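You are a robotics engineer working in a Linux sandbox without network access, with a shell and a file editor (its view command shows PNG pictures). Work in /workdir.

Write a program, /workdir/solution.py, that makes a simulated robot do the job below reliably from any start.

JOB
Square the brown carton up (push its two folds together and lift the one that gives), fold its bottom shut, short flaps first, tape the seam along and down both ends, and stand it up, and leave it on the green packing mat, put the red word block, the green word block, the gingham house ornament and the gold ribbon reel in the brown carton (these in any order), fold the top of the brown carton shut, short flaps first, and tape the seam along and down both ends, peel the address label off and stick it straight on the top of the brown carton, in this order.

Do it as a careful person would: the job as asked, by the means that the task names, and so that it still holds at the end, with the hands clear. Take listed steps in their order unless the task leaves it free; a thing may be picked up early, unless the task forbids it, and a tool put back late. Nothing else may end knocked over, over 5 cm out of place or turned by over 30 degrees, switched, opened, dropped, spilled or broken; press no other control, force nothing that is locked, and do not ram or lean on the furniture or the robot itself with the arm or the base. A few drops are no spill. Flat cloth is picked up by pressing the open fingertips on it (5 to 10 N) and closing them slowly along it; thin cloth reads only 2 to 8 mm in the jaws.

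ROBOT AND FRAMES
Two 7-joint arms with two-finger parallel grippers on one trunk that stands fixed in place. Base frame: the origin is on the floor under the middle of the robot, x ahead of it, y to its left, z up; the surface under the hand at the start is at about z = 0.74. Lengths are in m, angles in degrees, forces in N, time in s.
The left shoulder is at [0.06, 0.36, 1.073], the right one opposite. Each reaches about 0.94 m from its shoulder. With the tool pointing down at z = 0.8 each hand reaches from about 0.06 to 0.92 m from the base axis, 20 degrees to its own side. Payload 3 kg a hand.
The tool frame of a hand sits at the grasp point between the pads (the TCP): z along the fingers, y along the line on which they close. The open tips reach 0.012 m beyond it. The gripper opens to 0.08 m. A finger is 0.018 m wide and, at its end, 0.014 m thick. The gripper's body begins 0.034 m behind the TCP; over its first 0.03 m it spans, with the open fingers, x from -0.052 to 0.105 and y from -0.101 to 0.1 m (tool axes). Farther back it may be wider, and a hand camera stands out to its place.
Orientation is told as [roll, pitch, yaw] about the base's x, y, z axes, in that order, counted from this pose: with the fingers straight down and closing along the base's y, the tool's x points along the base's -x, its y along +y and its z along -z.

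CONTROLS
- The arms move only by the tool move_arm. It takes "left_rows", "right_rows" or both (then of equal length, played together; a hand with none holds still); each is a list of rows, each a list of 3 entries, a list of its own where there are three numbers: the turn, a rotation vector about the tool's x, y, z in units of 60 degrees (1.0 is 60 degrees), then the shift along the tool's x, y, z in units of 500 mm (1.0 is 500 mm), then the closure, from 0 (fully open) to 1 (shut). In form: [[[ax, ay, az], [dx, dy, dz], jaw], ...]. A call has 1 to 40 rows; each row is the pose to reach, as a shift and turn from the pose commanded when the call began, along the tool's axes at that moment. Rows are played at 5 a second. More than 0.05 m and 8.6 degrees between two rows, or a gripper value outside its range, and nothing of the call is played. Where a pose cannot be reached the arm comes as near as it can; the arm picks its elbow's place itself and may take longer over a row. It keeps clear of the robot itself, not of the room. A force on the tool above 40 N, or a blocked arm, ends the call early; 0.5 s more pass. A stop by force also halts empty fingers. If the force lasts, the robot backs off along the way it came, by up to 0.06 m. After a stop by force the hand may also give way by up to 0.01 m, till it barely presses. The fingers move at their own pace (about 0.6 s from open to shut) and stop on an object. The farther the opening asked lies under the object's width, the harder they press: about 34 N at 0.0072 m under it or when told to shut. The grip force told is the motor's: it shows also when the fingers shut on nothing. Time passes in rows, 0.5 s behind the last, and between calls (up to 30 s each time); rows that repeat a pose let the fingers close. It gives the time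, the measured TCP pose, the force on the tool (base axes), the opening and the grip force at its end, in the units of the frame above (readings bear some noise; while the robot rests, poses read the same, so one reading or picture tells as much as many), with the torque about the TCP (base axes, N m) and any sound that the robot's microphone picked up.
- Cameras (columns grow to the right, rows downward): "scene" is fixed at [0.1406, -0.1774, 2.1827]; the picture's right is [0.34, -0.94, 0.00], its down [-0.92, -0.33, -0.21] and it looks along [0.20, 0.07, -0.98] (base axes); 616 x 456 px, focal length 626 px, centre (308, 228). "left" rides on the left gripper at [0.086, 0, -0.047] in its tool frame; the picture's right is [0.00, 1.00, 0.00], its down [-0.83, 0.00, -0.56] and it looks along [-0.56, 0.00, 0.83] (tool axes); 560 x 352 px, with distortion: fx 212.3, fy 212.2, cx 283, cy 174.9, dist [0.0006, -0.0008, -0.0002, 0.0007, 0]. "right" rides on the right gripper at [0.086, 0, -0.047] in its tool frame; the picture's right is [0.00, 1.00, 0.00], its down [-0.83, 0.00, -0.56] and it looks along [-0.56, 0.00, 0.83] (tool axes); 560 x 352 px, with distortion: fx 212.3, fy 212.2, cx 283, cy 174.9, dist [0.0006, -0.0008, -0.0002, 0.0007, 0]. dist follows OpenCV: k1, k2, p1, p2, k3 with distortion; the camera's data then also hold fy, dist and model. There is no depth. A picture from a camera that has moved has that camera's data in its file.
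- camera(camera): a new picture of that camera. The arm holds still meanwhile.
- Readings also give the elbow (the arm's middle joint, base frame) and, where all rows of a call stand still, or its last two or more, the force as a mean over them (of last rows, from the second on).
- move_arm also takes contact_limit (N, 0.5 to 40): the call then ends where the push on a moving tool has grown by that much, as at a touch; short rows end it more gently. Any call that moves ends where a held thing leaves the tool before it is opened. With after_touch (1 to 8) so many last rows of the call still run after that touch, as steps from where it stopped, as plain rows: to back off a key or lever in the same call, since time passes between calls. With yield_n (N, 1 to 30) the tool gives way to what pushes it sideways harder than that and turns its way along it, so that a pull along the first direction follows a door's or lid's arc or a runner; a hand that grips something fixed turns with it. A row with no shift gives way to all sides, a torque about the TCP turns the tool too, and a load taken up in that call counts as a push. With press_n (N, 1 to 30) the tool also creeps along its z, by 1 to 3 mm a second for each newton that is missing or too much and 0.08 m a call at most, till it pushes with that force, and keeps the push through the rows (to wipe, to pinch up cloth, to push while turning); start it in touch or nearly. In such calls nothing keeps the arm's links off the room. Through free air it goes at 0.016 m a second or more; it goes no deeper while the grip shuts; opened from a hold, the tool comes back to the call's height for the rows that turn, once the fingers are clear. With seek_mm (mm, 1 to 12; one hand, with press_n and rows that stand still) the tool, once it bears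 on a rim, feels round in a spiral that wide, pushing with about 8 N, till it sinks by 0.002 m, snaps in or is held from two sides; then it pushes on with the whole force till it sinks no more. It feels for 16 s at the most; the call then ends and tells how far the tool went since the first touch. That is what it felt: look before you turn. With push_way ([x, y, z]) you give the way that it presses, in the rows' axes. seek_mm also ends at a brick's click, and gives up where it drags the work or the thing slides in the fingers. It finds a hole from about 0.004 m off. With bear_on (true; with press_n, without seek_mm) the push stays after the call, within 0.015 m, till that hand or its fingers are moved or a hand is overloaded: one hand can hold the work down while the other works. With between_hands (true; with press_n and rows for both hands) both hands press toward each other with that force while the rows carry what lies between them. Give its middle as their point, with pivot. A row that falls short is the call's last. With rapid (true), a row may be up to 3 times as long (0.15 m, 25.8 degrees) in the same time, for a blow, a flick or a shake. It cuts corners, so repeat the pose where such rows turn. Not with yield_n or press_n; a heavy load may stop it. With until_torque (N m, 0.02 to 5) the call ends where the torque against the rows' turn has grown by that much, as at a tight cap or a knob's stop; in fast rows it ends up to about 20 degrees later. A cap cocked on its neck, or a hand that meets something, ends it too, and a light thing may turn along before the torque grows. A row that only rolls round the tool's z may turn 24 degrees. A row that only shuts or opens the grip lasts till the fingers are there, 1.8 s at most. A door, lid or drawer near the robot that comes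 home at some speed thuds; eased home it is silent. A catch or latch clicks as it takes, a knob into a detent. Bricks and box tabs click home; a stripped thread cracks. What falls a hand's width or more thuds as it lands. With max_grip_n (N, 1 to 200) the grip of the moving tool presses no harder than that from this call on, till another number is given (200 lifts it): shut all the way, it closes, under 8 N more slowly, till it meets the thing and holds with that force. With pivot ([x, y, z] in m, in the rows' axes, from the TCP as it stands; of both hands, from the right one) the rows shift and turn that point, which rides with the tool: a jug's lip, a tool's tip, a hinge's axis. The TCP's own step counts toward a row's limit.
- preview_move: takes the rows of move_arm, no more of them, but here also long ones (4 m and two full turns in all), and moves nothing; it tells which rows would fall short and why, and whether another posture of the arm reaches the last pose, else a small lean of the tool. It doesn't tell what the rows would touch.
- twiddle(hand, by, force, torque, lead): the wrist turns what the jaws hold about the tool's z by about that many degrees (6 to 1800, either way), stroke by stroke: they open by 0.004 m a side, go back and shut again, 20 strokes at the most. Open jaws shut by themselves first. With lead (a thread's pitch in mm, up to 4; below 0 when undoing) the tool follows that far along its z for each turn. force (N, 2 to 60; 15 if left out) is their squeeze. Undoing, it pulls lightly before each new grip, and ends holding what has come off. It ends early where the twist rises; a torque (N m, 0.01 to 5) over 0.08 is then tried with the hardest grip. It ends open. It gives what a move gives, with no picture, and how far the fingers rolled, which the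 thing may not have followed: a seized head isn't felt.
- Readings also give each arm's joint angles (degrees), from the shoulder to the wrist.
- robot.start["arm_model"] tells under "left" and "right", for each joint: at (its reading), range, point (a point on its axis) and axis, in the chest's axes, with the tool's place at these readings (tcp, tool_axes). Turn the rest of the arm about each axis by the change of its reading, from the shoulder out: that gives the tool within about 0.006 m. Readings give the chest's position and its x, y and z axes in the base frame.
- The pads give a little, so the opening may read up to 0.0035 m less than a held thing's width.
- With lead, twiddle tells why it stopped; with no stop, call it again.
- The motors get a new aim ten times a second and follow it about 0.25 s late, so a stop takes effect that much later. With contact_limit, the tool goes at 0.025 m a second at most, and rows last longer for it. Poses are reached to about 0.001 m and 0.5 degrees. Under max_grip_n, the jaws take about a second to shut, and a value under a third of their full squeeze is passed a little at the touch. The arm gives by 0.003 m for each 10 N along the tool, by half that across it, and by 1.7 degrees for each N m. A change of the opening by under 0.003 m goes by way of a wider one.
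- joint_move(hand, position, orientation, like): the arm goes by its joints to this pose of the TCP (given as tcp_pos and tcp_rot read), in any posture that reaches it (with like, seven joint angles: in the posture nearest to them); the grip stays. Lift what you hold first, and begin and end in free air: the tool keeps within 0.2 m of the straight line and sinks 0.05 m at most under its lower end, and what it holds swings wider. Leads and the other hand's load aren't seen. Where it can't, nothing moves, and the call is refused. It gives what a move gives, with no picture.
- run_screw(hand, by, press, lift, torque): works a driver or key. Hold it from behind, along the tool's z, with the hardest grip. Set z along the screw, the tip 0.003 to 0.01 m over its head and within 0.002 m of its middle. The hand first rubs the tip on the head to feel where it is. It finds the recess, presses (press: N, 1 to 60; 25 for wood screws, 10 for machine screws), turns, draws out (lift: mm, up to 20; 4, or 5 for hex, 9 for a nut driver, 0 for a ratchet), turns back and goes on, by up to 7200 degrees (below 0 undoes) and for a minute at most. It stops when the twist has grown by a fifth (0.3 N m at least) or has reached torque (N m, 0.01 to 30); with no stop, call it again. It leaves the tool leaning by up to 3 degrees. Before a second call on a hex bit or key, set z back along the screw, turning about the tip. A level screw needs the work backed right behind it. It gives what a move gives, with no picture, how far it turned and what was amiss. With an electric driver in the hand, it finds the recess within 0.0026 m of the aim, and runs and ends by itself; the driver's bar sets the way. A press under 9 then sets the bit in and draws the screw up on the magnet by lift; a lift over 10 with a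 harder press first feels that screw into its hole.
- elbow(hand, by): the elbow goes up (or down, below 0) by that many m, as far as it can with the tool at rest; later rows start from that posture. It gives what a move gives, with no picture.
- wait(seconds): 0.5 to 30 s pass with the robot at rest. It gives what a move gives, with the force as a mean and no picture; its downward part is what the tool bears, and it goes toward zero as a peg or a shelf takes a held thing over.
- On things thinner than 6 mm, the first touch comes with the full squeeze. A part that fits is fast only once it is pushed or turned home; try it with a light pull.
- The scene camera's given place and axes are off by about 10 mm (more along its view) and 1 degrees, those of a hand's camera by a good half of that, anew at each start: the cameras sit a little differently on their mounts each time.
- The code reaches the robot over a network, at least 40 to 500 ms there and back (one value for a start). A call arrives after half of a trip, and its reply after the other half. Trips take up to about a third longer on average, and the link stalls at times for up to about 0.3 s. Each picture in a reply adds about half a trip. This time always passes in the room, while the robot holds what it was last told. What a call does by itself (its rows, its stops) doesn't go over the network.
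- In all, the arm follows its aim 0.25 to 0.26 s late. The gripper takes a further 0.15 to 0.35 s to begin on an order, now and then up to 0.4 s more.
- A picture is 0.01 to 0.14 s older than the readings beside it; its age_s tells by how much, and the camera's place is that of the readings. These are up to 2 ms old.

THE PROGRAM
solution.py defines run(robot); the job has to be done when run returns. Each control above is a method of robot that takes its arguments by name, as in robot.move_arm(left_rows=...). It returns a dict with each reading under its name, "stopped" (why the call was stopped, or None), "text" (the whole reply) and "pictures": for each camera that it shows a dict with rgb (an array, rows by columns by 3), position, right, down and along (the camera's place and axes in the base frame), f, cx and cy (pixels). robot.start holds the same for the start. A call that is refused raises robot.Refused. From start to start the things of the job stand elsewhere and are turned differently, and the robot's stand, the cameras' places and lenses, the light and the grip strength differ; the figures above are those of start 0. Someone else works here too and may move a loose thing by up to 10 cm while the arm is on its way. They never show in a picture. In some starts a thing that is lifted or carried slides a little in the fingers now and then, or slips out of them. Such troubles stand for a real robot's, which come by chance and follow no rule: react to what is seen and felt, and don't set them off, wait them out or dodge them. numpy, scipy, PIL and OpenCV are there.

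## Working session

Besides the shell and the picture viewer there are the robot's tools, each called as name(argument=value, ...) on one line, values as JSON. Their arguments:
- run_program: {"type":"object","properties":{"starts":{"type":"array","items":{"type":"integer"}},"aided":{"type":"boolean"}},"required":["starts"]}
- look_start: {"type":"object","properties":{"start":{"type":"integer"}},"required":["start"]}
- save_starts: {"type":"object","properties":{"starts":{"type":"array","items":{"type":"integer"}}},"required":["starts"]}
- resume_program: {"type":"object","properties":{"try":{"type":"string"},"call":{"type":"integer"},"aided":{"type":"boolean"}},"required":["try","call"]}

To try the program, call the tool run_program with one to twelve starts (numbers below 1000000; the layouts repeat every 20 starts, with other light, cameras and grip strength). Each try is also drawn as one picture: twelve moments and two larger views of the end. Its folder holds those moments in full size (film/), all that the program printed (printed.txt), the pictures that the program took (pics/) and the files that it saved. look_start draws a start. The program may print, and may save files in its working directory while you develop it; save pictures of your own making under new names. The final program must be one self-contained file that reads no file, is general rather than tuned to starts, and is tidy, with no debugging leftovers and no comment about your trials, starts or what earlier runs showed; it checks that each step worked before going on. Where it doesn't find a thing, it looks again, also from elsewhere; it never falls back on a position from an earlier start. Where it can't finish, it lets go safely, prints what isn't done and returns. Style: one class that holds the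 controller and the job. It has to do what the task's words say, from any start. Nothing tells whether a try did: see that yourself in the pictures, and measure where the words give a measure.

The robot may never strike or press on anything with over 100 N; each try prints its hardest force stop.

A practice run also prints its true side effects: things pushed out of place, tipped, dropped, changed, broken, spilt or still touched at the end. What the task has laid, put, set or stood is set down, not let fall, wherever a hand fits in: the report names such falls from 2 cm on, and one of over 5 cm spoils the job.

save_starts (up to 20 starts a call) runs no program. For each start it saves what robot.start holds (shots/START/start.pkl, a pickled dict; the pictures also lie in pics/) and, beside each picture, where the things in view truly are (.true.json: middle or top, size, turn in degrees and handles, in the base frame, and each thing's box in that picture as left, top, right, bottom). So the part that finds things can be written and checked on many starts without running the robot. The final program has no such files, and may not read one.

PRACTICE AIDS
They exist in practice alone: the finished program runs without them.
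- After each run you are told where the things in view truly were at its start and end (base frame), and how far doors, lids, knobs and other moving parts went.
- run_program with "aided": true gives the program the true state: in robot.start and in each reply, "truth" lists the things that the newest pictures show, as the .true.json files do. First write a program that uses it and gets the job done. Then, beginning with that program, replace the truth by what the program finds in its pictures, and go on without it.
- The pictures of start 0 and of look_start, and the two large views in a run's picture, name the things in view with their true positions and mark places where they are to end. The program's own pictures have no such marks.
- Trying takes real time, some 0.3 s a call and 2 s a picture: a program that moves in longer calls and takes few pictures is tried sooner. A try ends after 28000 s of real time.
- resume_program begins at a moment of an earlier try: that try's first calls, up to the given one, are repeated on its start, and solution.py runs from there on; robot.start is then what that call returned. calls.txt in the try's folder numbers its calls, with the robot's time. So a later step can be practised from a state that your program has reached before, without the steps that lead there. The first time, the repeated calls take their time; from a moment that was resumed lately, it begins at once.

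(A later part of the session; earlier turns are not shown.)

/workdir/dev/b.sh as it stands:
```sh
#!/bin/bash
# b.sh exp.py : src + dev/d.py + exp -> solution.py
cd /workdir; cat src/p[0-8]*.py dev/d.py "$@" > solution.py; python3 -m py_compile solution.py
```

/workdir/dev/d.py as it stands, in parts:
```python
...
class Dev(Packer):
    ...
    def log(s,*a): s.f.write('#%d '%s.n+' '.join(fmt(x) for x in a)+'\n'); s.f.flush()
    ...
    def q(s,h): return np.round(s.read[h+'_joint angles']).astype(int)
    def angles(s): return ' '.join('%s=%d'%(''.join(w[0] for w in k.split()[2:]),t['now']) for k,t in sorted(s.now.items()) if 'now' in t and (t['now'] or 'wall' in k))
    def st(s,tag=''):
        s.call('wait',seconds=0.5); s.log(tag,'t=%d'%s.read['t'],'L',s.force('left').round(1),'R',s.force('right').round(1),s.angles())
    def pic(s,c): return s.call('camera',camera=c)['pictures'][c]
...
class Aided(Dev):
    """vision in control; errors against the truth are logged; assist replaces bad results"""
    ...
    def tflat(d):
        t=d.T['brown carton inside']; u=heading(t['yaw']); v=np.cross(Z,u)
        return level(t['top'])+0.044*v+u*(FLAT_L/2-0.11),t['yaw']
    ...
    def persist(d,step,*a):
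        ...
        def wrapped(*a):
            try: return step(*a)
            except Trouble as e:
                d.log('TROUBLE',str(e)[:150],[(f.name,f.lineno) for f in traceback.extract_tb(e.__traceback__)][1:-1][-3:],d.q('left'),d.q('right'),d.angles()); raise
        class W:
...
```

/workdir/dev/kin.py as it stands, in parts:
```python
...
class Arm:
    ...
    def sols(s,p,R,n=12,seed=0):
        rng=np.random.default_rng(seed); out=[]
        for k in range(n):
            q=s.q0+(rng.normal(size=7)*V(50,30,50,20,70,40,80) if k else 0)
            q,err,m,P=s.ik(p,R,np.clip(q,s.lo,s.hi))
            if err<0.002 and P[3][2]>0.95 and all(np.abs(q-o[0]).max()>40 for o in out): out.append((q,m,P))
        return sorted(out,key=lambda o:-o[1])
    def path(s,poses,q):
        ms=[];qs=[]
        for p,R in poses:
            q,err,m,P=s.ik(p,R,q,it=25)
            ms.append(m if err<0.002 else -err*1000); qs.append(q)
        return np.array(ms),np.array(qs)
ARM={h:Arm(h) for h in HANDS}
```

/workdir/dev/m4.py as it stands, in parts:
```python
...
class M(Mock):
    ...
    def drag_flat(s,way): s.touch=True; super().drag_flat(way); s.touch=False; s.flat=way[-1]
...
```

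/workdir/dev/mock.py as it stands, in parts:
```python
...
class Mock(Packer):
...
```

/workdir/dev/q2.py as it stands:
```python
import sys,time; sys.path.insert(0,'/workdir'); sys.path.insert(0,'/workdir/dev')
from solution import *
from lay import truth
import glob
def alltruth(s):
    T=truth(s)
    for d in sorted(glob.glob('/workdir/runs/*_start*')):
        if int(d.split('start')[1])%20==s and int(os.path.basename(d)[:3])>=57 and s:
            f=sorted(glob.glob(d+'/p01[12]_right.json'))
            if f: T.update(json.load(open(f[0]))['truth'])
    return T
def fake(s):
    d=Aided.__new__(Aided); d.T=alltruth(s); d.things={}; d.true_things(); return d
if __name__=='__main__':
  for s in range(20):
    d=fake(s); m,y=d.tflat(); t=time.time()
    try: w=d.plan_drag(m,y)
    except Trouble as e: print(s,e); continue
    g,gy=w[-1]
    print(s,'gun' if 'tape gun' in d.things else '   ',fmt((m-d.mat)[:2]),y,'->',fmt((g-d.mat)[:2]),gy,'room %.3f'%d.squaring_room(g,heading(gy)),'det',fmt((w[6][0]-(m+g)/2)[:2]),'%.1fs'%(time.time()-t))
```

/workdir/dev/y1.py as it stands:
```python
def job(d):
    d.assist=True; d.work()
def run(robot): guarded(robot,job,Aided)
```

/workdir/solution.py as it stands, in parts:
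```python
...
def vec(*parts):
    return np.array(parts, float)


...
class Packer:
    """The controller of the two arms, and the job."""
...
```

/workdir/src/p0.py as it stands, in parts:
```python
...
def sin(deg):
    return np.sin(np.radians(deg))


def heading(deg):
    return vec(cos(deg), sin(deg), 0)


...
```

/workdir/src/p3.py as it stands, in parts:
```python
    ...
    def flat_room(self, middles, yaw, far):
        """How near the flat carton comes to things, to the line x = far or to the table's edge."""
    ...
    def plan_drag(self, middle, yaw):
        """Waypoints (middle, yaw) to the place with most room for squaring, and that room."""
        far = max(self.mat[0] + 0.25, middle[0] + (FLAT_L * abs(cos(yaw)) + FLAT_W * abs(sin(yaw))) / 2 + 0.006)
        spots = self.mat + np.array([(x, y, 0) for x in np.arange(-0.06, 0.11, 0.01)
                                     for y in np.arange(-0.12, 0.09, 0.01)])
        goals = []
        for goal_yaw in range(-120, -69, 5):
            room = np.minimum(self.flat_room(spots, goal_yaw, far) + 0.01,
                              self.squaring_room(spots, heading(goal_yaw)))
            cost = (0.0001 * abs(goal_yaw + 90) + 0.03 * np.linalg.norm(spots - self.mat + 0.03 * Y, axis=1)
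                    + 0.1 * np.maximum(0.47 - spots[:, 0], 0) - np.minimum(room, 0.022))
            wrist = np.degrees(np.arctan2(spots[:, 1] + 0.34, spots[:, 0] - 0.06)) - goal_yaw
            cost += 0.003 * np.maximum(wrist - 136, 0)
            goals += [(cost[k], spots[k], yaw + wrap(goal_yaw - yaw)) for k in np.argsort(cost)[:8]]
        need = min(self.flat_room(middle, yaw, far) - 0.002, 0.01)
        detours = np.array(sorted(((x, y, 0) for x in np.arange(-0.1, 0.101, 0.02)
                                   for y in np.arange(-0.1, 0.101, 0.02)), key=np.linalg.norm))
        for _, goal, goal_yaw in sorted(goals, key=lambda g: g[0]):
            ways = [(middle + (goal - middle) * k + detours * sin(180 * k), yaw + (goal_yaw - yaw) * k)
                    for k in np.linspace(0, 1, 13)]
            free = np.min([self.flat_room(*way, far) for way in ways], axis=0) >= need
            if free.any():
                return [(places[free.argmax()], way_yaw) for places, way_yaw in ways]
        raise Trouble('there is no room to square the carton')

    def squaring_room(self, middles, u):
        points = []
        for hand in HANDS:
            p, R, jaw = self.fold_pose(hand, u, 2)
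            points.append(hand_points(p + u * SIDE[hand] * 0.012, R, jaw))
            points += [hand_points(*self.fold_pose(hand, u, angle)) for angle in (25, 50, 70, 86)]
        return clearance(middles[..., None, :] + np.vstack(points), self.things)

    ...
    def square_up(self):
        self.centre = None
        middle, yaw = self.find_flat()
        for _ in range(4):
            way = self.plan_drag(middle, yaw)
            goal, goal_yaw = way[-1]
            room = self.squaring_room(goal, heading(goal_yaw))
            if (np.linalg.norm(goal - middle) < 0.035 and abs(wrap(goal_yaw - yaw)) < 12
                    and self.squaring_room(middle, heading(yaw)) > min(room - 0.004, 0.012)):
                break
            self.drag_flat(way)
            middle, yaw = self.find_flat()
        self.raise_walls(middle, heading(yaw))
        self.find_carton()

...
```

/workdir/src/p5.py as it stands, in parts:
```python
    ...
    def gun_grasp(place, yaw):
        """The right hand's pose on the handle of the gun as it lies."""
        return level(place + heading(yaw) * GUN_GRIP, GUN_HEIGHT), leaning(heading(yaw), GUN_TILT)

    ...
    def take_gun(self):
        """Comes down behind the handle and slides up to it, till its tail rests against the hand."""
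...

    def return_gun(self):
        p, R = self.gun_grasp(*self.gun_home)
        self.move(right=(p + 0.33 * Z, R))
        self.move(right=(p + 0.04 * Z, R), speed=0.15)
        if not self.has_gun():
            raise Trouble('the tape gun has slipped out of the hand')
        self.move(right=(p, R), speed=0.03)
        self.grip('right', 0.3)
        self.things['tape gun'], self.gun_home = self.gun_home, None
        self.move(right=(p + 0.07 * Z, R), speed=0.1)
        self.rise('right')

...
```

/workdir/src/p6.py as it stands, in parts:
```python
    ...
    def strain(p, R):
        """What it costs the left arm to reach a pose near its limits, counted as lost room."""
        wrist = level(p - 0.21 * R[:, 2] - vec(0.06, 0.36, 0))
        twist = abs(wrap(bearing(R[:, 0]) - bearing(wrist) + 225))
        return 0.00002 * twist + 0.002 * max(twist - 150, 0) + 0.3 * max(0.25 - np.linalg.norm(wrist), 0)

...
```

View /workdir/view/a.png

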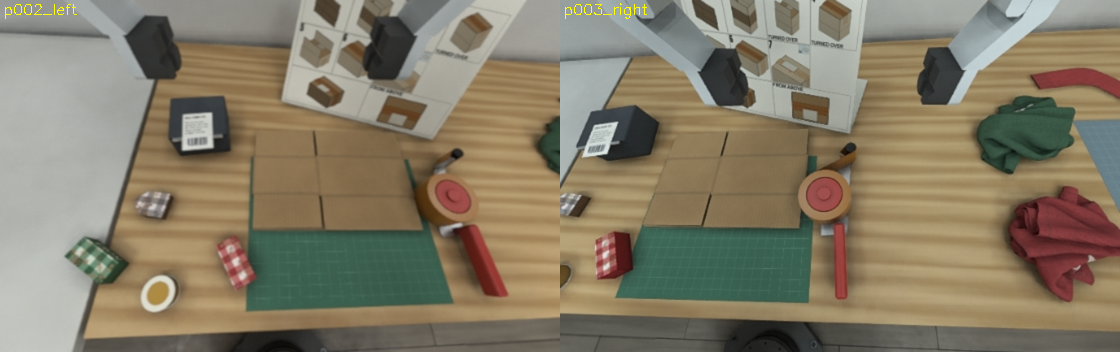

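```bash
cd /workdir; cat > dev/ed.py <<'E'
import os; os.chdir('/workdir')
def sub(f,*pairs):
    p=open(f).read()
    for a,b in zip(pairs[::2],pairs[1::2]):
        assert p.count(a)==1,(f,a,p.count(a))
        p=p.replace(a,b)
    open(f,'w').write(p)
def between(f,a,b,new):
    p=open(f).read(); i=p.index(a); j=p.index(b,i) if b else len(p); open(f,'w').write(p[:i]+new+p[j:])
E
PYTHONPATH=dev python3 - <<'E'
from ed import *
sub('src/p3.py',"for k in np.argsort(cost)[:8]]","for k in np.argsort(cost)[:100]]",
"""            ways = [(middle + (goal - middle) * k + detours * sin(180 * k), yaw + (goal_yaw - yaw) * k)
                    for k in np.linspace(0, 1, 13)]
            free = np.min([self.flat_room(*way, far) for way in ways], axis=0) >= need
            if free.any():
                return [(places[free.argmax()], way_yaw) for places, way_yaw in ways]
""","""            def way(k, detour):
                return middle + (goal - middle) * k + detour * sin(180 * k), yaw + (goal_yaw - yaw) * k
            free = detours
            for k in np.linspace(1, 0, 13):
                if len(free):
                    free = free[self.flat_room(*way(k, free), far) >= need]
            if len(free):
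                return [way(k, free[0]) for k in np.linspace(0, 1, 13)]
""")
sub('src/p6.py',"0.3 * max(0.25 - np.linalg.norm(wrist), 0)","0.2 * max(0.3 - np.linalg.norm(wrist), 0)")
E
dev/b.sh dev/y1.py; cd dev; cat > q3.py <<'E'
from mock import *
import time
for l in range(20):
    m=Mock(l); mid,yaw=Aided.tflat(m); t=time.time(); g,y=m.plan_drag(mid,yaw)[-1]
    print(l,(mid-m.mat)[:2].round(2),yaw,'->',(g-m.mat)[:2].round(2),y,'room %.0f -> %.0f'%(m.squaring_room(mid,heading(yaw))*1000,m.squaring_room(g,heading(y))*1000),'%.1fs'%(time.time()-t))
E
OMP_NUM_THREADS=1 python3 q3.py
```

```text
0 [ 0.01 -0.04] -80.0 -> [-0.02 -0.05] -120.0 room -9 -> 31 0.5s
1 [-0.05 -0.05] -73.0 -> [-0.06 -0.  ] -100.0 room -12 -> 9 0.6s
2 [-0.05 -0.06] -106.0 -> [-0.03 -0.  ] -90.0 room 5 -> 23 0.5s
3 [ 0.06 -0.02] -58.0 -> [ 0.   -0.03] -105.0 room -7 -> 24 0.5s
4 [-0.08 -0.02] -86.0 -> [-0.01 -0.02] -120.0 room -8 -> 23 0.5s
5 [-0.02  0.04] -56.0 -> [0.01 0.02] -90.0 room 23 -> 26 0.6s
6 [0.07 0.  ] -58.0 -> [0.   0.01] -90.0 room 4 -> 14 0.6s
7 [-0.08 -0.08] -86.0 -> [-0.02 -0.  ] -85.0 room -4 -> 2 0.6s
8 [ 0.02 -0.06] -66.0 -> [-0.01 -0.03] -105.0 room -23 -> 24 0.6s
9 [0.11 0.01] -91.0 -> [0.08 0.03] -85.0 room -12 -> -8 1.0s
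10 [0.06 0.01] 6.0 -> [-0.02 -0.04] -115.0 room 128 -> 24 0.5s
11 [0.04 0.02] -147.0 -> [-0.03 -0.06] -120.0 room 12 -> 5 0.7s
12 [ 0.01 -0.03] -73.0 -> [-0.02 -0.01] -90.0 room -9 -> 24 0.5s
13 [-0.01  0.  ] -90.0 -> [-0.02  0.02] -85.0 room -5 -> 15 0.5s
14 [-0.02  0.  ] -101.0 -> [-0.05 -0.02] -105.0 room 1 -> 21 0.5s
15 [-0.01  0.01] -104.0 -> [-0.06 -0.02] -100.0 room -8 -> 24 0.5s
16 [ 0.07 -0.04] -113.0 -> [ 0.02 -0.01] -105.0 room -24 -> 23 0.6s
17 [-0.08 -0.05] -86.0 -> [ 0.01 -0.01] -110.0 room 4 -> 22 0.6s
18 [ 0.07 -0.03] -71.0 -> [-0.03 -0.02] -80.0 room -8 -> 10 0.6s
19 [-0.05  0.01] -90.0 -> [-0.06 -0.02] -100.0 room 12 -> 22 0.6s
```

```bash
cd /workdir; PYTHONPATH=dev python3 - <<'E'
from ed import *
sub('src/p3.py','''        """Waypoints (middle, yaw) to the place with most room for squaring, and that room."""''','''        """Waypoints (middle, yaw) to the place with most room for squaring."""''',
"""            room = self.squaring_room(goal, heading(goal_yaw))
            if (np.linalg""","""            room = self.squaring_room(goal, heading(goal_yaw))
            if room < 0.008 and not self.gun_home:
                self.take_gun()
                self.return_gun(aside=0.04)
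            elif (np.linalg""","""                    and self.squaring_room(middle, heading(yaw)) > min(room - 0.004, 0.012)):
                break
            self.drag_flat(way)
""","""                  and self.squaring_room(middle, heading(yaw)) > min(room - 0.004, 0.012)):
                break
            else:
                self.drag_flat(way)
""","for _ in range(4):\n            way","for _ in range(5):\n            way")
sub('src/p5.py',"""    def return_gun(self):
        p, R = self.gun_grasp(*self.gun_home)
""",'''    def return_gun(self, aside=0.0):
        """Lays the gun down where it was taken from, or for the time being a little to the right."""
        place, yaw = self.gun_home[0] - aside * Y, self.gun_home[1]
        p, R = self.gun_grasp(place, yaw)
''',"self.things['tape gun'], self.gun_home = self.gun_home, None","self.things['tape gun'], self.gun_home = (place, yaw), self.gun_home if aside else None")
E
dev/b.sh dev/y1.py; cd dev; OMP_NUM_THREADS=1 python3 m4.py 9 7 11 5 2>&1 | grep -v "job is done" | cut -c1-250 | egrep "square|pack|Stop|SHORT|Error"
```

```text
square_0 joint 7:-43 9:-29 11:14 r[129, -38, -135, 161, 27, -33, -49][0.455,-0.402,0.769][('square_up', 775), ('take_gun', 1010)] | clr 7:-12r:gun 9:-12r:gun 11:-12r:gun | arm 7:136 | hand 5:35
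look     joint 7:19 5:27 9:29 r[-7, -39, 2, 155, 31, 72, -31][0.384,-0.301,1.084][('square_up', 784), ('look_at', 650)] | clr 9:206l:feeder 7:206l:feeder 11:206l:feeder | arm 11:265 | hand 11:108
packred  joint 11:15 9:22 7:25 l[15, 1, 11, 133, 0, 47, -194][0.521,0.141,0.978][('set_down', 1187), ('rise', 376)] | clr 11:12l:block 5:15l:ornament 9:26l:reel | arm 11:335 | hand 11:101
packgre  joint 5:2 7:6 9:12 l[-1, -25, 5, 172, 37, 45, 46][0.329,0.295,0.901][('pack', 1219), ('lift', 1163)] | clr 7:33l:reel 9:36l:ornament 11:50l:table | arm 11:191 | hand 11:107
packgin  joint 9:30 7:30 5:32 r[-12, -27, 0, 144, 0, 62, -12][0.45,-0.445,1.08][('pack', 1211), ('park', 397)] | clr 7:8l:feeder 9:17l:feeder 5:35l:feeder | arm 11:224 | hand 11:88
packgol  joint 5:10 9:12 7:17 l[33, -8, -1, 164, -13, 30, -40][0.347,0.184,0.867][('pack', 1219), ('lift', 1163)] | clr 11:9l:feeder 7:31l:feeder 9:59l:table | arm 11:236 | hand 11:87
```

run_program(starts=[40,42,49,50], aided=true)

```text
start 40: the program ran to its end; ended at 135 s after 55 calls; force stops 0; side effects: none; picture: runs/058_start40/film.png
truly, at the start (base frame, m): brown carton middle [0.46, -0.153, 0.742], turned -80.0 degrees; green packing mat top [0.466, -0.185, 0.74], turned -90.0 degrees; red word block middle [0.48, 0.197, 0.758], turned 6.0 degrees; brown carton inside top [0.416, -0.161, 0.818], turned -80.0 degrees; green word block middle [0.363, 0.28, 0.758], turned -130.0 degrees; gingham house ornament middle [0.381, 0.039, 0.751], turned -166.0 degrees; gold ribbon reel middle [0.38, 0.152, 0.754], turned 53.0 degrees; address label middle [0.611, 0.14, 0.815], turned -110.0 degrees; brown carton back top flap middle [0.574, -0.286, 0.751], turned to 0.0 degrees (shut 90.0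, open 0.0); brown carton back wall middle [0.486, -0.301, 0.751], turned to 178.0 degrees (shut 90.0, open 0.0); brown carton front top flap middle [0.548, -0.138, 0.742], turned to 0.0 degrees (shut 90.0, open 0.0); label feeder middle [0.647, 0.127, 0.777], turned -110.0 degrees; brown carton back bottom flap middle [0.399, -0.316, 0.751], turned to 0.0 degrees (shut 90.0, open 0.0); brown carton left top flap middle [0.538, -0.104, 0.748], turned to 0.0 degrees (shut 90.0, open 0.0); brown carton left wall middle [0.454, -0.119, 0.748], turned to 2.0 degrees (shut 90.0, open 0.0); red tape gun middle [0.491, -0.519, 0.769], turned 24.0 degrees
truly, at the end (base frame, m): brown carton middle [0.46, -0.153, 0.742], turned -80.0 degrees; green packing mat top [0.466, -0.185, 0.74], turned -90.0 degrees; red word block middle [0.48, 0.197, 0.758], turned 6.0 degrees; brown carton inside top [0.416, -0.161, 0.818], turned -80.0 degrees; green word block middle [0.363, 0.28, 0.758], turned -130.0 degrees; gingham house ornament middle [0.381, 0.039, 0.751], turned -166.0 degrees; gold ribbon reel middle [0.38, 0.152, 0.754], turned 53.0 degrees; address label middle [0.611, 0.14, 0.815], turned -110.0 degrees; brown carton left wall middle [0.454, -0.119, 0.748], turned to 2.0 degrees (shut 90.0, open 0.0); brown carton back wall middle [0.486, -0.301, 0.751], turned to 178.0 degrees (shut 90.0, open 0.0); brown carton left bottom flap middle [0.371, -0.133, 0.748], turned to 0.0 degrees (shut 90.0, open 0.0); brown carton back top flap middle [0.574, -0.286, 0.751], turned to 0.0 degrees (shut 90.0, open 0.0); brown carton front bottom flap middle [0.373, -0.169, 0.742], turned to 0.0 degrees (shut 90.0, open 0.0); red tape gun middle [0.491, -0.519, 0.769], turned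 24.0 degrees; brown carton left top flap middle [0.538, -0.104, 0.748], turned to 0.0 degrees (shut 90.0, open 0.0); brown carton back bottom flap middle [0.399, -0.316, 0.751], turned to 0.0 degrees (shut 90.0, open 0.0)
truly, parts that move: brown carton back top flap turns from 90 (shut) to 0 (open) degrees: 0 at the start, 0 to 0 on the way, 0 at the end; brown carton back wall turns from 90 (shut) to 0 (open) degrees: 178 at the start, 178 to 178 on the way, 178 at the end; brown carton front top flap turns from 90 (shut) to 0 (open) degrees: 0 at the start, 0 to 0 on the way, 0 at the end; brown carton back bottom flap turns from 90 (shut) to 0 (open) degrees: 0 at the start, 0 to 0 on the way, 0 at the end; brown carton left top flap turns from 90 (shut) to 0 (open) degrees: 0 at the start, 0 to 0 on the way, 0 at the end; brown carton left wall turns from 90 (shut) to 0 (open) degrees: 2 at the start, 2 to 2 on the way, 2 at the end; brown carton left bottom flap turns from 90 (shut) to 0 (open) degrees: 0 at the start, 0 to 0 on the way, 0 at the end; brown carton front bottom flap turns from 90 (shut) to 0 (open) degrees: 0 at the start, 0 to 0 on the way, 0 at the end
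Trying again, because a pose is out of reach.
Trying again, because a pose is out of reach.
Trying again, because a pose is out of reach.
Stopped, because a pose is out of reach. Not done: square the carton up, turn it bottom up, fold its bottom shut, tape its bottom, stand it up, open its top, put the red word block in, put the green word block in, put the gingham house ornament in, put the gold ribbon reel in, fold its top shut, tape its top, leave it on the mat, stick the label on, press the label down.

start 42: the program ran to its end; ended at 265 s after 117 calls; force stops 0; side effects: none; picture: runs/058_start42/film.png
truly, at the start (base frame, m): brown carton middle [0.488, -0.127, 0.742], turned -106.0 degrees; green packing mat top [0.516, -0.135, 0.74], turned -90.0 degrees; red word block middle [0.375, 0.141, 0.758], turned 21.0 degrees; brown carton inside top [0.445, -0.115, 0.818], turned -106.0 degrees; green word block middle [0.399, 0.253, 0.758], turned -101.0 degrees; gingham house ornament middle [0.517, 0.154, 0.751], turned 92.0 degrees; gold ribbon reel middle [0.527, 0.248, 0.754], turned 137.0 degrees; address label middle [0.654, 0.127, 0.815], turned -86.0 degrees; brown carton back top flap middle [0.533, -0.295, 0.751], turned to 0.0 degrees (shut 90.0, open 0.0); red tape gun middle [0.599, -0.453, 0.769], turned -3.0 degrees; brown carton front top flap middle [0.574, -0.151, 0.742], turned to 0.0 degrees (shut 90.0, open 0.0); brown carton left top flap middle [0.579, -0.116, 0.748], turned to 0.0 degrees (shut 90.0, open 0.0); brown carton back wall middle [0.448, -0.271, 0.751], turned to 178.0 degrees (shut 90.0, open 0.0); label feeder middle [0.692, 0.129, 0.777], turned -86.0 degrees; brown carton left wall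 middle [0.497, -0.093, 0.748], turned to 2.0 degrees (shut 90.0, open 0.0); carton leaflet middle [0.892, -0.148, 0.873], turned -86.0 degrees
truly, at the end (base frame, m): brown carton middle [0.415, -0.139, 0.866], turned -89.0 degrees; green packing mat top [0.516, -0.135, 0.74], turned -90.0 degrees; red word block middle [0.375, 0.141, 0.758], turned 21.0 degrees; brown carton inside top [0.492, -0.138, 0.911], turned -89.0 degrees; green word block middle [0.399, 0.253, 0.758], turned -101.0 degrees; gingham house ornament middle [0.517, 0.154, 0.751], turned 92.0 degrees; address label middle [0.654, 0.127, 0.815], turned -86.0 degrees; brown carton left bottom flap middle [0.491, -0.028, 0.951], turned to 0.0 degrees (shut 90.0, open 0.0); brown carton right bottom flap middle [0.493, -0.251, 0.951], turned to -0.0 degrees (shut 90.0, open 0.0); brown carton front bottom flap middle [0.416, -0.139, 0.955], turned to 0.2 degrees (shut 90.0, open 0.0); brown carton back bottom flap middle [0.569, -0.14, 0.955], turned to 0.1 degrees (shut 90.0, open 0.0); brown carton left wall middle [0.491, -0.028, 0.866], turned to 88.6 degrees (shut 90.0, open 0.0); brown carton right wall middle [0.494, -0.251, 0.866], turned to 88.6 degrees (shut 90.0, open 0.0); brown carton back wall middle [0.569, -0.14, 0.866], turned to 91.4 degrees (shut 90.0, open 0.0); brown carton left top flap middle [0.491, -0.028, 0.782], turned to 0.0 degrees (shut 90.0, open 0.0); brown carton right top flap middle [0.493, -0.251, 0.782], turned to 0.0 degrees (shut 90.0, open 0.0)
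truly, parts that move: brown carton back top flap turns from 90 (shut) to 0 (open) degrees: 0 at the start, 0 to 0.1 on the way, 0.1 at the end; brown carton front top flap turns from 90 (shut) to 0 (open) degrees: 0 at the start, 0 to 0.1 on the way, 0.1 at the end; brown carton left top flap turns from 90 (shut) to 0 (open) degrees: 0 at the start, 0 to 0 on the way, 0 at the end; brown carton back wall turns from 90 (shut) to 0 (open) degrees: 178 at the start, 45 to 178 on the way, 91.4 at the end; brown carton left wall turns from 90 (shut) to 0 (open) degrees: 2 at the start, 2 to 135 on the way, 88.6 at the end; brown carton back bottom flap turns from 90 (shut) to 0 (open) degrees: 0 at the start, 0 to 0.1 on the way, 0.1 at the end; brown carton left bottom flap turns from 90 (shut) to 0 (open) degrees: 0 at the start, 0 to 0 on the way, 0 at the end; brown carton front bottom flap turns from 90 (shut) to 0 (open) degrees: 0 at the start, 0 to 0.3 on the way, 0.2 at the end

start 49: the program ran to its end; ended at 172 s after 75 calls; force stops 0; side effects: none; picture: runs/058_start49/film.png
truly, at the start (base frame, m): brown carton middle [0.625, -0.002, 0.742], turned -91.0 degrees; green packing mat top [0.516, -0.085, 0.74], turned -90.0 degrees; red word block middle [0.438, 0.134, 0.758], turned -152.0 degrees; brown carton inside top [0.58, -0.002, 0.818], turned -91.0 degrees; green word block middle [0.446, 0.38, 0.758], turned 58.0 degrees; gingham house ornament middle [0.552, 0.314, 0.751], turned -9.0 degrees; gold ribbon reel middle [0.391, 0.261, 0.754], turned -7.0 degrees; address label middle [0.693, 0.223, 0.815], turned -82.0 degrees; brown carton front bottom flap middle [0.536, -0.001, 0.742], turned to 0.0 degrees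 (shut 90.0, open 0.0); brown carton left bottom flap middle [0.54, 0.034, 0.748], turned to 0.0 degrees (shut 90.0, open 0.0); brown carton back bottom flap middle [0.534, -0.151, 0.751], turned to 0.0 degrees (shut 90.0, open 0.0); label feeder middle [0.731, 0.228, 0.777], turned -82.0 degrees; brown carton left wall middle [0.625, 0.033, 0.748], turned to 2.0 degrees (shut 90.0, open 0.0); brown carton back wall middle [0.623, -0.152, 0.751], turned to 178.0 degrees (shut 90.0, open 0.0); red tape gun middle [0.521, -0.325, 0.769], turned 3.0 degrees; brown carton left top flap middle [0.71, 0.032, 0.748], turned to 0.0 degrees (shut 90.0, open 0.0)
truly, at the end (base frame, m): green packing mat top [0.516, -0.085, 0.74], turned -90.0 degrees; red word block middle [0.438, 0.134, 0.758], turned -152.0 degrees; brown carton inside top [0.58, -0.002, 0.818], turned -91.0 degrees; green word block middle [0.446, 0.38, 0.758], turned 58.0 degrees; gingham house ornament middle [0.552, 0.314, 0.751], turned -9.0 degrees; gold ribbon reel middle [0.391, 0.261, 0.754], turned -7.0 degrees; address label middle [0.693, 0.223, 0.815], turned -82.0 degrees; red tape gun middle [0.521, -0.325, 0.769], turned 3.0 degrees; brown carton right bottom flap middle [0.537, -0.186, 0.744], turned to -0.0 degrees (shut 90.0, open 0.0); brown carton back bottom flap middle [0.534, -0.151, 0.751], turned to 0.0 degrees (shut 90.0, open 0.0); brown carton back wall middle [0.623, -0.152, 0.751], turned to 178.0 degrees (shut 90.0, open 0.0); brown carton right top flap middle [0.707, -0.188, 0.744], turned to -0.0 degrees (shut 90.0, open 0.0); brown carton back top flap middle [0.712, -0.153, 0.751], turned to 0.0 degrees (shut 90.0, open 0.0); red t-shirt middle [0.476, -0.763, 0.762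], its own corners (two of the hem, then the upper outer ends) [[0.532, -0.717, 0.756], [0.529, -0.749, 0.741], [0.473, -0.734, 0.741], [0.53, -0.866, 0.741]], the middle of its top edge [0.442, -0.779, 0.744], 23% lying open
truly, parts that move: brown carton front bottom flap turns from 90 (shut) to 0 (open) degrees: 0 at the start, 0 to 0 on the way, 0 at the end; brown carton left bottom flap turns from 90 (shut) to 0 (open) degrees: 0 at the start, 0 to 0 on the way, 0 at the end; brown carton back bottom flap turns from 90 (shut) to 0 (open) degrees: 0 at the start, 0 to 0 on the way, 0 at the end; brown carton left wall turns from 90 (shut) to 0 (open) degrees: 2 at the start, 2 to 2 on the way, 2 at the end; brown carton back wall turns from 90 (shut) to 0 (open) degrees: 178 at the start, 178 to 178 on the way, 178 at the end; brown carton left top flap turns from 90 (shut) to 0 (open) degrees: 0 at the start, 0 to 0 on the way, 0 at the end; brown carton front top flap turns from 90 (shut) to 0 (open) degrees: 0 at the start, 0 to 0 on the way, 0 at the end; brown carton back top flap turns from 90 (shut) to 0 (open) degrees: 0 at the start, 0 to 0 on the way, 0 at the end
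Trying again, because a pose is out of reach.
Trying again, because a pose is out of reach.
Trying again, because a pose is out of reach.
Stopped, because a pose is out of reach. Not done: square the carton up, turn it bottom up, fold its bottom shut, tape its bottom, stand it up, open its top, put the red word block in, put the green word block in, put the gingham house ornament in, put the gold ribbon reel in, fold its top shut, tape its top, leave it on the mat, stick the label on, press the label down.

start 50: the program ran to its end; ended at 139 s after 55 calls; force stops 0; side effects: none; picture: runs/058_start50/film.png
truly, at the start (base frame, m): brown carton middle [0.549, -0.182, 0.742], turned 6.0 degrees; green packing mat top [0.566, -0.185, 0.74], turned -90.0 degrees; red word block middle [0.475, 0.095, 0.758], turned 58.0 degrees; brown carton inside top [0.554, -0.226, 0.818], turned 6.0 degrees; green word block middle [0.484, 0.217, 0.758], turned 165.0 degrees; gingham house ornament middle [0.595, 0.064, 0.751], turned 74.0 degrees; gold ribbon reel middle [0.602, 0.153, 0.754], turned 19.0 degrees; address label middle [0.726, 0.142, 0.815], turned -93.0 degrees; brown carton back bottom flap middle [0.708, -0.254, 0.751], turned to 0.0 degrees (shut 90.0, open 0.0); brown carton front bottom flap middle [0.559, -0.27, 0.742], turned to 0.0 degrees (shut 90.0, open 0.0); brown carton left bottom flap middle [0.524, -0.27, 0.748], turned to 0.0 degrees (shut 90.0, open 0.0); brown carton back wall middle [0.698, -0.166, 0.751], turned to 178.0 degrees (shut 90.0, open 0.0); brown carton left wall middle [0.514, -0.186, 0.748], turned to 2.0 degrees (shut 90.0, open 0.0); brown carton back top flap middle [0.689, -0.077, 0.751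], turned to 0.0 degrees (shut 90.0, open 0.0); brown carton front top flap middle [0.54, -0.093, 0.742], turned to 0.0 degrees (shut 90.0, open 0.0); brown carton left top flap middle [0.505, -0.101, 0.748], turned to 0.0 degrees (shut 90.0, open 0.0)
truly, at the end (base frame, m): brown carton middle [0.549, -0.182, 0.742], turned 6.0 degrees; green packing mat top [0.566, -0.185, 0.74], turned -90.0 degrees; red word block middle [0.475, 0.095, 0.758], turned 58.0 degrees; brown carton inside top [0.554, -0.226, 0.818], turned 6.0 degrees; green word block middle [0.484, 0.217, 0.758], turned 165.0 degrees; gingham house ornament middle [0.595, 0.064, 0.751], turned 74.0 degrees; gold ribbon reel middle [0.602, 0.153, 0.754], turned 19.0 degrees; address label middle [0.726, 0.142, 0.815], turned -93.0 degrees; brown carton back bottom flap middle [0.708, -0.254, 0.751], turned to 0.0 degrees (shut 90.0, open 0.0); brown carton left top flap middle [0.505, -0.101, 0.748], turned to 0.0 degrees (shut 90.0, open 0.0); brown carton front top flap middle [0.54, -0.093, 0.742], turned to 0.0 degrees (shut 90.0, open 0.0); brown carton back wall middle [0.698, -0.166, 0.751], turned to 178.0 degrees (shut 90.0, open 0.0); brown carton left wall middle [0.514, -0.186, 0.748], turned to 2.0 degrees (shut 90.0, open 0.0); brown carton back top flap middle [0.689, -0.077, 0.751], turned to 0.0 degrees (shut 90.0, open 0.0); brown carton front bottom flap middle [0.559, -0.27, 0.742], turned to 0.0 degrees (shut 90.0, open 0.0); brown carton left bottom flap middle [0.524, -0.27, 0.748], turned to 0.0 degrees (shut 90.0, open 0.0)
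truly, parts that move: brown carton back bottom flap turns from 90 (shut) to 0 (open) degrees: 0 at the start, 0 to 0 on the way, 0 at the end; brown carton front bottom flap turns from 90 (shut) to 0 (open) degrees: 0 at the start, 0 to 0 on the way, 0 at the end; brown carton left bottom flap turns from 90 (shut) to 0 (open) degrees: 0 at the start, 0 to 0 on the way, 0 at the end; brown carton back wall turns from 90 (shut) to 0 (open) degrees: 178 at the start, 178 to 178 on the way, 178 at the end; brown carton left wall turns from 90 (shut) to 0 (open) degrees: 2 at the start, 2 to 2 on the way, 2 at the end; brown carton back top flap turns from 90 (shut) to 0 (open) degrees: 0 at the start, 0 to 0 on the way, 0 at the end; brown carton front top flap turns from 90 (shut) to 0 (open) degrees: 0 at the start, 0 to 0 on the way, 0 at the end; brown carton left top flap turns from 90 (shut) to 0 (open) degrees: 0 at the start, 0 to 0 on the way, 0 at the end
Trying again, because a pose is out of reach.
Trying again, because a pose is out of reach.
Trying again, because a pose is out of reach.
Stopped, because a pose is out of reach. Not done: square the carton up, turn it bottom up, fold its bottom shut, tape its bottom, stand it up, open its top, put the red word block in, put the green word block in, put the gingham house ornament in, put the gold ribbon reel in, fold its top shut, tape its top, leave it on the mat, stick the label on, press the label down.
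```

```bash
cd /workdir; cat > dev/logs.sh <<'E'
#!/bin/bash
# logs.sh [pattern] : logs of the last batch
n=$(ls /workdir/runs | sort | tail -1 | cut -c1-3)
for d in /workdir/runs/${n}_*; do echo "### $(basename $d)"; egrep "${1:-.}" $d/log.txt | cut -c1-${2:-200}; done
E
chmod +x dev/logs.sh; dev/logs.sh 'TROUBLE|EXC|END|==' | grep -B1 -E 'TROUBLE|EXC|END|###'
```

```text
### 058_start40
--
#15 == square_up t=20
#22 TROUBLE a pose is out of reach [('drag_flat', 758), ('hover', 385), ('move', 307)] [56,17,-1,110,0,52,64] [91,-32,-81,137,-40,56,27] bw=178 lw=2
#32 TROUBLE a pose is out of reach [('drag_flat', 758), ('hover', 385), ('move', 307)] [55,17,0,110,0,52,65] [91,-32,-81,137,-40,56,26] bw=178 lw=2
#42 TROUBLE a pose is out of reach [('drag_flat', 758), ('hover', 385), ('move', 307)] [55,17,0,110,0,52,65] [90,-32,-81,137,-40,56,26] bw=178 lw=2
#52 TROUBLE a pose is out of reach [('drag_flat', 758), ('hover', 385), ('move', 307)] [54,17,1,111,0,52,65] [90,-32,-81,137,-40,56,26] bw=178 lw=2
#55 END t=135
### 058_start42
--
#117 == fold_shut t=264
#117 EXC TypeError('Dev.angles() takes 1 positional argument but 2 were given') [('persist', 1359), ('__call__', 1490), ('wrapped', 1486), ('fold_shut', 965), ('spread', 917)] [49,-12,-10,128,28,50,9]
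#117 END t=264
### 058_start49
--
#15 == square_up t=23
#27 TROUBLE a pose is out of reach [('square_up', 775), ('take_gun', 1010), ('move', 307)] [4,-28,0,145,0,63,3] [4,23,-3,165,-3,-33,1] bw=178 lw=2
#42 TROUBLE a pose is out of reach [('square_up', 775), ('take_gun', 1010), ('move', 307)] [4,-28,0,146,0,63,4] [4,23,-3,165,-3,-33,2] bw=178 lw=2
#57 TROUBLE a pose is out of reach [('square_up', 775), ('take_gun', 1010), ('move', 307)] [4,-28,0,146,0,63,4] [6,23,-4,165,-4,-33,3] bw=178 lw=2
#72 TROUBLE a pose is out of reach [('square_up', 775), ('take_gun', 1010), ('move', 307)] [4,-28,0,146,0,63,4] [5,23,-4,164,-4,-33,2] bw=178 lw=2
#75 END t=171
### 058_start50
--
#15 == square_up t=21
#22 TROUBLE a pose is out of reach [('drag_flat', 758), ('hover', 385), ('move', 307)] [42,26,2,96,-1,57,-40] [-48,72,89,94,-72,88,-50] bw=178 lw=2
#32 TROUBLE a pose is out of reach [('drag_flat', 758), ('hover', 385), ('move', 307)] [42,26,2,96,-1,57,-40] [-47,72,89,94,-72,88,-50] bw=178 lw=2
#42 TROUBLE a pose is out of reach [('drag_flat', 758), ('hover', 385), ('move', 307)] [42,26,2,97,-1,57,-40] [-47,72,89,94,-72,88,-50] bw=178 lw=2
#52 TROUBLE a pose is out of reach [('drag_flat', 758), ('hover', 385), ('move', 307)] [42,26,2,97,-1,57,-40] [-47,66,85,94,-67,84,-51] bw=178 lw=2
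#55 END t=138
```

```bash
cd /workdir; sed -i 's/s\.angles()/s.hinges()/g; s/d\.angles()/d.hinges()/g; s/def angles(s)/def hinges(s)/' dev/d.py; for s in 40 50; do head -12 runs/058_start$s/log.txt | cut -c1-260; done; head -14 runs/058_start49/log.txt | cut -c1-260; cut -c1-200 runs/058_start42/log.txt; python3 -c "
import sys; sys.path.insert(0,'dev'); import kin
for h in ('left','right'): print(kin.ARM[h].lo,kin.ARM[h].hi)"; head -32 dev/kin.py
```

```text
#0 == survey t=0
#15 cal 0.16 [-0.2,-1.4] [0.466,-0.186,0.]
#15 == square_up t=20
#19   flat 1.20 [0.472,-0.229] -80 err [-0.2,-2.1] -0.2
#22  ! left hand out of reach, approached as far as the arm can: row 2 (row 2: the arm would meet the other arm; short by 0.018 m and 0.0 degrees)
#22 TROUBLE a pose is out of reach [('drag_flat', 758), ('hover', 385), ('move', 307)] [56,17,-1,110,0,52,64] [91,-32,-81,137,-40,56,27] bw=178 lw=2
#29   flat 1.27 [0.472,-0.229] -79 err [-0.2,-2.1] 0.2
#32  ! left hand out of reach, approached as far as the arm can: row 2 (row 2: the arm would meet the other arm; short by 0.017 m and 0.0 degrees)
#32 TROUBLE a pose is out of reach [('drag_flat', 758), ('hover', 385), ('move', 307)] [55,17,0,110,0,52,65] [91,-32,-81,137,-40,56,26] bw=178 lw=2
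#39   flat 1.20 [0.472,-0.229] -80 err [0.1,-1.7] -0.0
#42  ! left hand out of reach, approached as far as the arm can: row 2 (row 2: the arm would meet the other arm; short by 0.015 m and 0.0 degrees)
#42 TROUBLE a pose is out of reach [('drag_flat', 758), ('hover', 385), ('move', 307)] [55,17,0,110,0,52,65] [90,-32,-81,137,-40,56,26] bw=178 lw=2
#0 == survey t=0
#15 cal 0.19 [0.2,0.1] [0.566,-0.185,0.]
#15 == square_up t=21
#19   flat 1.27 [0.626,-0.173] 5 err [2.2,1.4] -0.1
#22  ! left hand out of reach, approached as far as the arm can: row 1 (row 1: the arm would meet the other arm; short by 0.004 m and 0.0 degrees)
#22 TROUBLE a pose is out of reach [('drag_flat', 758), ('hover', 385), ('move', 307)] [42,26,2,96,-1,57,-40] [-48,72,89,94,-72,88,-50] bw=178 lw=2
#29   flat 1.29 [0.626,-0.173] 6 err [2.2,1.4] 0.2
#32  ! left hand out of reach, approached as far as the arm can: row 1 (row 1: the arm would meet the other arm; short by 0.005 m and 0.0 degrees)
#32 TROUBLE a pose is out of reach [('drag_flat', 758), ('hover', 385), ('move', 307)] [42,26,2,96,-1,57,-40] [-47,72,89,94,-72,88,-50] bw=178 lw=2
#39   flat 1.30 [0.626,-0.173] 6 err [1.9,1.4] 0.2
#42  ! left hand out of reach, approached as far as the arm can: row 1 (row 1: the arm would meet the other arm; short by 0.005 m and 0.0 degrees)
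#42 TROUBLE a pose is out of reach [('drag_flat', 758), ('hover', 385), ('move', 307)] [42,26,2,97,-1,57,-40] [-47,72,89,94,-72,88,-50] bw=178 lw=2
#0 == survey t=0
#15   ornament True 1.82 [0.551,0.309] 80 err [-1.,-5.,-1.]
#15 cal 0.14 [-0.4,-0.9] [0.516,-0.086,0.]
#15 == square_up t=23
#19   flat 1.05 [0.621,-0.079] -90 err [-1.5,-1.1] 0.4
#22   gun True 0.80 [0.428,-0.347] 3 err [0.,-0.,0.]
#25   gun True 0.72 [0.428,-0.347] 3 err [-0.,-0.,0.]
#27  ! right hand out of reach, approached as far as the arm can: row 2 (row 2: joint 6 at its end (1 is at the shoulder); short by 0.02 m and 0.0 degrees)
#27 TROUBLE a pose is out of reach [('square_up', 775), ('take_gun', 1010), ('move', 307)] [4,-28,0,145,0,63,3] [4,23,-3,165,-3,-33,1] bw=178 lw=2
#34   flat 1.05 [0.621,-0.079] -90 err [-1.5,-1.4] 0.7
#37   gun True 0.80 [0.428,-0.347] 2 err [0.,0.,-0.]
#40   gun True 0.72 [0.428,-0.347] 2 err [-0.,0.,-0.]
#42  ! right hand out of reach, approached as far as the arm can: row 2 (row 2: joint 6 at its end (1 is at the shoulder); short by 0.021 m and 0.0 degrees)
#42 TROUBLE a pose is out of reach [('square_up', 775), ('take_gun', 1010), ('move', 307)] [4,-28,0,146,0,63,4] [4,23,-3,165,-3,-33,2] bw=178 lw=2
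#0 == survey t=0
#15 cal 0.20 [1.1,0.6] [0.517,-0.134,0.]
#15 == square_up t=24
#19   flat 1.16 [0.469,-0.198] -105 err [2.7,0.8] 0.3
#30   flat 1.15 [0.492,-0.141] -90 err [6.8,0.7] 0.3
#85   carton 0.60 0.60 [0.485,-0.161] -91 moved [-6.,-3.] [-4, -9, -1, -1] err [-0.5,1.5] -0.2 [0, 0, 0, 0] w90
#85 == turn_bottom_up t=188
#101   carton 0.64 0.64 [0.489,-0.138] -90 moved [-1.,2.] [-4, -8, 0, -1] err [-0.7,1.1] -0.0 [0, 0, 0, 0] w90
#117   carton 0.86 0.86 [0.494,-0.14] -89 moved [4.,-0.] [-1, -2, -3, -1] err [2.2,-0.9] 0.0 [0, 0, 0, 0] w91
#117 == fold_shut t=264
#117 EXC TypeError('Dev.angles() takes 1 positional argument but 2 were given') [('persist', 1359), ('__call__', 1490), ('wrapped', 1486), ('fold_shut', 965), ('spread', 917)] [49,-12,-10,128,28,50,9]
#117 END t=264
[-164.  -99. -164.    6. -164.  -33. -209.] [164.  99. 164. 174. 164. 179. 119.]
[-164.  -99. -164.    6. -164.  -33. -209.] [164.  99. 164. 174. 164. 179. 119.]
import numpy as np, pickle, sys
sys.path.insert(0,'/workdir/dev')
from core import *
AM=pickle.load(open('/workdir/shots/0/start.pkl','rb'))['arm_model']
CH=V(0,0,1.0729)
def rod(a,t):
    K=np.array([[0,-a[2],a[1]],[a[2],0,-a[0]],[-a[1],a[0],0]]); return np.eye(3)+np.sin(t)*K+(1-np.cos(t))*K@K
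class Arm:
    def __init__(s,h):
        m=AM[h]; s.q0=np.array(m['at']); s.lo,s.hi=np.array(m['range']).T
        s.P=np.array(m['point'])+CH; s.A=np.array([unit(a) for a in m['axis']]); s.t=np.array(m['tcp'])+CH; s.R=Rot.from_matrix(np.array(m['tool_axes']).T).as_matrix()
    def fk(s,q):
        R=np.eye(3); t=np.zeros(3); P=[];A=[]
        for i in range(7):
            P.append(R@s.P[i]+t); A.append(R@s.A[i])
            Ri=rod(s.A[i],np.radians(q[i]-s.q0[i])); t=t+R@(s.P[i]-Ri@s.P[i]); R=R@Ri
        return R@s.t+t,R@s.R,np.array(P),np.array(A)
    def ik(s,p,R,q,it=60,null=0.3):
        q=np.array(q,float); mid=(s.lo+s.hi)/2; half=(s.hi-s.lo)/2
        for k in range(it):
            t,Rr,P,A=s.fk(q)
            e=np.r_[p-t,0.3*Rot.from_matrix(R@Rr.T).as_rotvec()]
            J=np.vstack([np.cross(A,t-P).T,0.3*A.T])
            Ji=J.T@np.linalg.inv(J@J.T+1e-4*np.eye(6))
            g=-((q-mid)/half)**5*(null if k<it-8 else 0)
            dq=Ji@e+(np.eye(7)-Ji@J)@g
            dq*=min(1,0.3/(np.abs(dq).max()+1e-9))
            q=np.clip(q+np.degrees(dq),s.lo,s.hi)
        t,Rr,P,A=s.fk(q)
        err=np.linalg.norm(p-t)+0.3*np.linalg.norm(Rot.from_matrix(R@Rr.T).as_rotvec())
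        return q,err,np.minimum(q-s.lo,s.hi-q).min(),P
    def sols(s,p,R,n=12,seed=0):
```

```bash
cd /workdir; sed -n '/def drag_flat/,/def square_up/p' runs/037_start0/solution.py; cat dev/m1.py | head -20; cat > dev/k7.py <<'E'
from mock import *
A=kin.ARM['right']
for place,yaw in (((.428,-.347),3),((.40,-.475),-8),((.42,-.485),-10),((.43,-.505),-10),((.41,-.575),24),((.40,-.36),-20),((.38,-.36),20)):
    p,R=Packer.gun_grasp(vec(*place,0),yaw)
    print(place,yaw,[(np.round(q).astype(int).tolist(),int(m),P[3].round(2).tolist()) for q,m,P in A.sols(p-0.016*heading(yaw),R,n=30)][:3])
E
cd dev; OMP_NUM_THREADS=1 python3 k7.py
```

```text
    def drag_flat(self, way):
        """Slides the flat carton along the waypoints under the open fingertips of both hands."""
        offset = 90 if -190 < way[0][1] < 15 else -90

        def place(hand, middle, yaw, z):
            return level(middle + heading(yaw + offset - 90) * SIDE[hand] * 0.112, z), turn(Z, yaw + offset) @ DOWN, 0.0

        self.hover(place, (*way[0], TABLE + 0.25))
        self.move_both(place, [(*way[0], TABLE + 0.032)])
        depth = {}
        for hand in HANDS:
            if not self.move_one(hand, place(hand, *way[0], TABLE + 0.015), contact_limit=3)['stopped']:
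                raise Trouble('the flat carton is not under the hand')
            depth[hand] = self.pose(hand)[0][2] - 0.0015
        self.move_both(lambda hand, middle, yaw: place(hand, middle, yaw, depth[hand]), way, speed=0.06, spin=15)
        self.move_both(place, [(*way[-1], TABLE + 0.1)])

    def square_up(self):
from mock import *
def tape(d,n):
    d.stage('hold'+n)
    d.swing('left',d.holder_pose(0.075,0.13,-30),[55,20,0,110,0,80,95]); d.move(left=d.holder_pose(0.075,0,-30))
    d.stage('+near'+n)
    d.swing('right',d.gun_pose(-0.15,0.03,3),[8,20,0,100,45,108,45])
    d.move(right=[d.gun_pose(*a) for a in((-0.135,-0.055,3),(-0.125,0,3),(-0.106,0.012,0),(-0.02,0.012,-25))])
    d.stage('+swap'+n)
    d.move(left=[d.holder_pose(0.08,0.06,-30)]); d.move(left=d.shifted('left',0.2*Y+0.05*Z))
    d.move(right=[d.gun_pose(*a) for a in((0.03,0.012,20),(0.1,0.012,60))])
    d.swing('left',d.holder_pose(-0.05,0.1,20)); d.move(left=d.holder_pose(-0.05,0,20))
    d.stage('+far'+n)
    d.move(right=[d.gun_pose(*a) for a in((0.13,0.012,70),(0.125,-0.055,70),(0.22,-0.04,60))])
def fn(d):
    mid,yaw=Aided.tflat(d); w=d.plan_drag(mid,yaw)
    d.stage('drag'); d.drag_flat(w); g,gy=w[-1]; u=d.u=heading(gy)
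    d.stage('square')
    def place(h,a,up=0):
        p,R,j=d.fold_pose(h,u,a); return g+p+Z*up,R,j
    d.hover(place,(2,0.03)); d.move_both(place,[(2,),(30,),(60,),(86,)]); d.move(left=(d.aim['left'][0]+0.2*Z-0.2*u,leaning(u,10))); d.move(right=[place('right',a) for a in(110,135)])
(0.428, -0.347) 3 [([79, 44, -57, 150, 132, 29, -97], 24, [0.17, -0.13, 1.27]), ([-89, -58, 117, 152, 131, 41, -83], 21, [0.13, -0.07, 1.21]), ([-90, 63, 64, 153, -131, 44, 77], 21, [0.13, -0.66, 1.19])]
(0.4, -0.475) -8 [([55, 38, -56, 151, 132, 30, -111], 22, [0.25, -0.21, 1.29]), ([-109, 58, 61, 153, -131, 35, 71], 21, [0.03, -0.66, 1.21]), ([67, -64, -117, 154, -131, 41, 65], 20, [0.01, -0.67, 1.17])]
(0.42, -0.485) -10 [([49, 37, -52, 147, 130, 27, -110], 26, [0.26, -0.23, 1.29]), ([-106, 58, 61, 149, -129, 36, 72], 24, [0.05, -0.66, 1.21]), ([69, -65, -117, 150, -128, 41, 66], 23, [0.02, -0.67, 1.17])]
(0.43, -0.505) -10 [([40, 35, -48, 145, 128, 25, -113], 29, [0.27, -0.26, 1.3]), ([-105, 57, 60, 146, -126, 33, 69], 27, [0.05, -0.66, 1.21]), ([70, -65, -117, 148, -126, 39, 63], 26, [0.02, -0.67, 1.17])]
(0.41, -0.575) 24 [([-18, 22, -9, 144, 96, 22, -142], 30, [0.24, -0.43, 1.34]), ([63, -63, -122, 144, -97, 25, -3], 30, [-0.01, -0.66, 1.18]), ([94, -36, -129, 153, 27, -9, -94], 20, [0.14, -0.58, 1.3])]
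(0.4, -0.36) -20 [([88, 51, -58, 153, 133, 26, -68], 21, [0.14, -0.09, 1.24]), ([-98, 67, 67, 160, -133, 60, 96], 14, [0.09, -0.67, 1.16]), ([81, -69, -113, 160, -133, 62, 94], 13, [0.09, -0.68, 1.15])]
(0.38, -0.36) 20 [([74, 32, -56, 157, 134, 32, -126], 16, [0.18, -0.18, 1.32]), ([-97, 59, 60, 158, -133, 33, 59], 16, [0.09, -0.66, 1.2]), ([80, -63, -120, 158, -133, 37, 54], 15, [0.08, -0.67, 1.18])]
```

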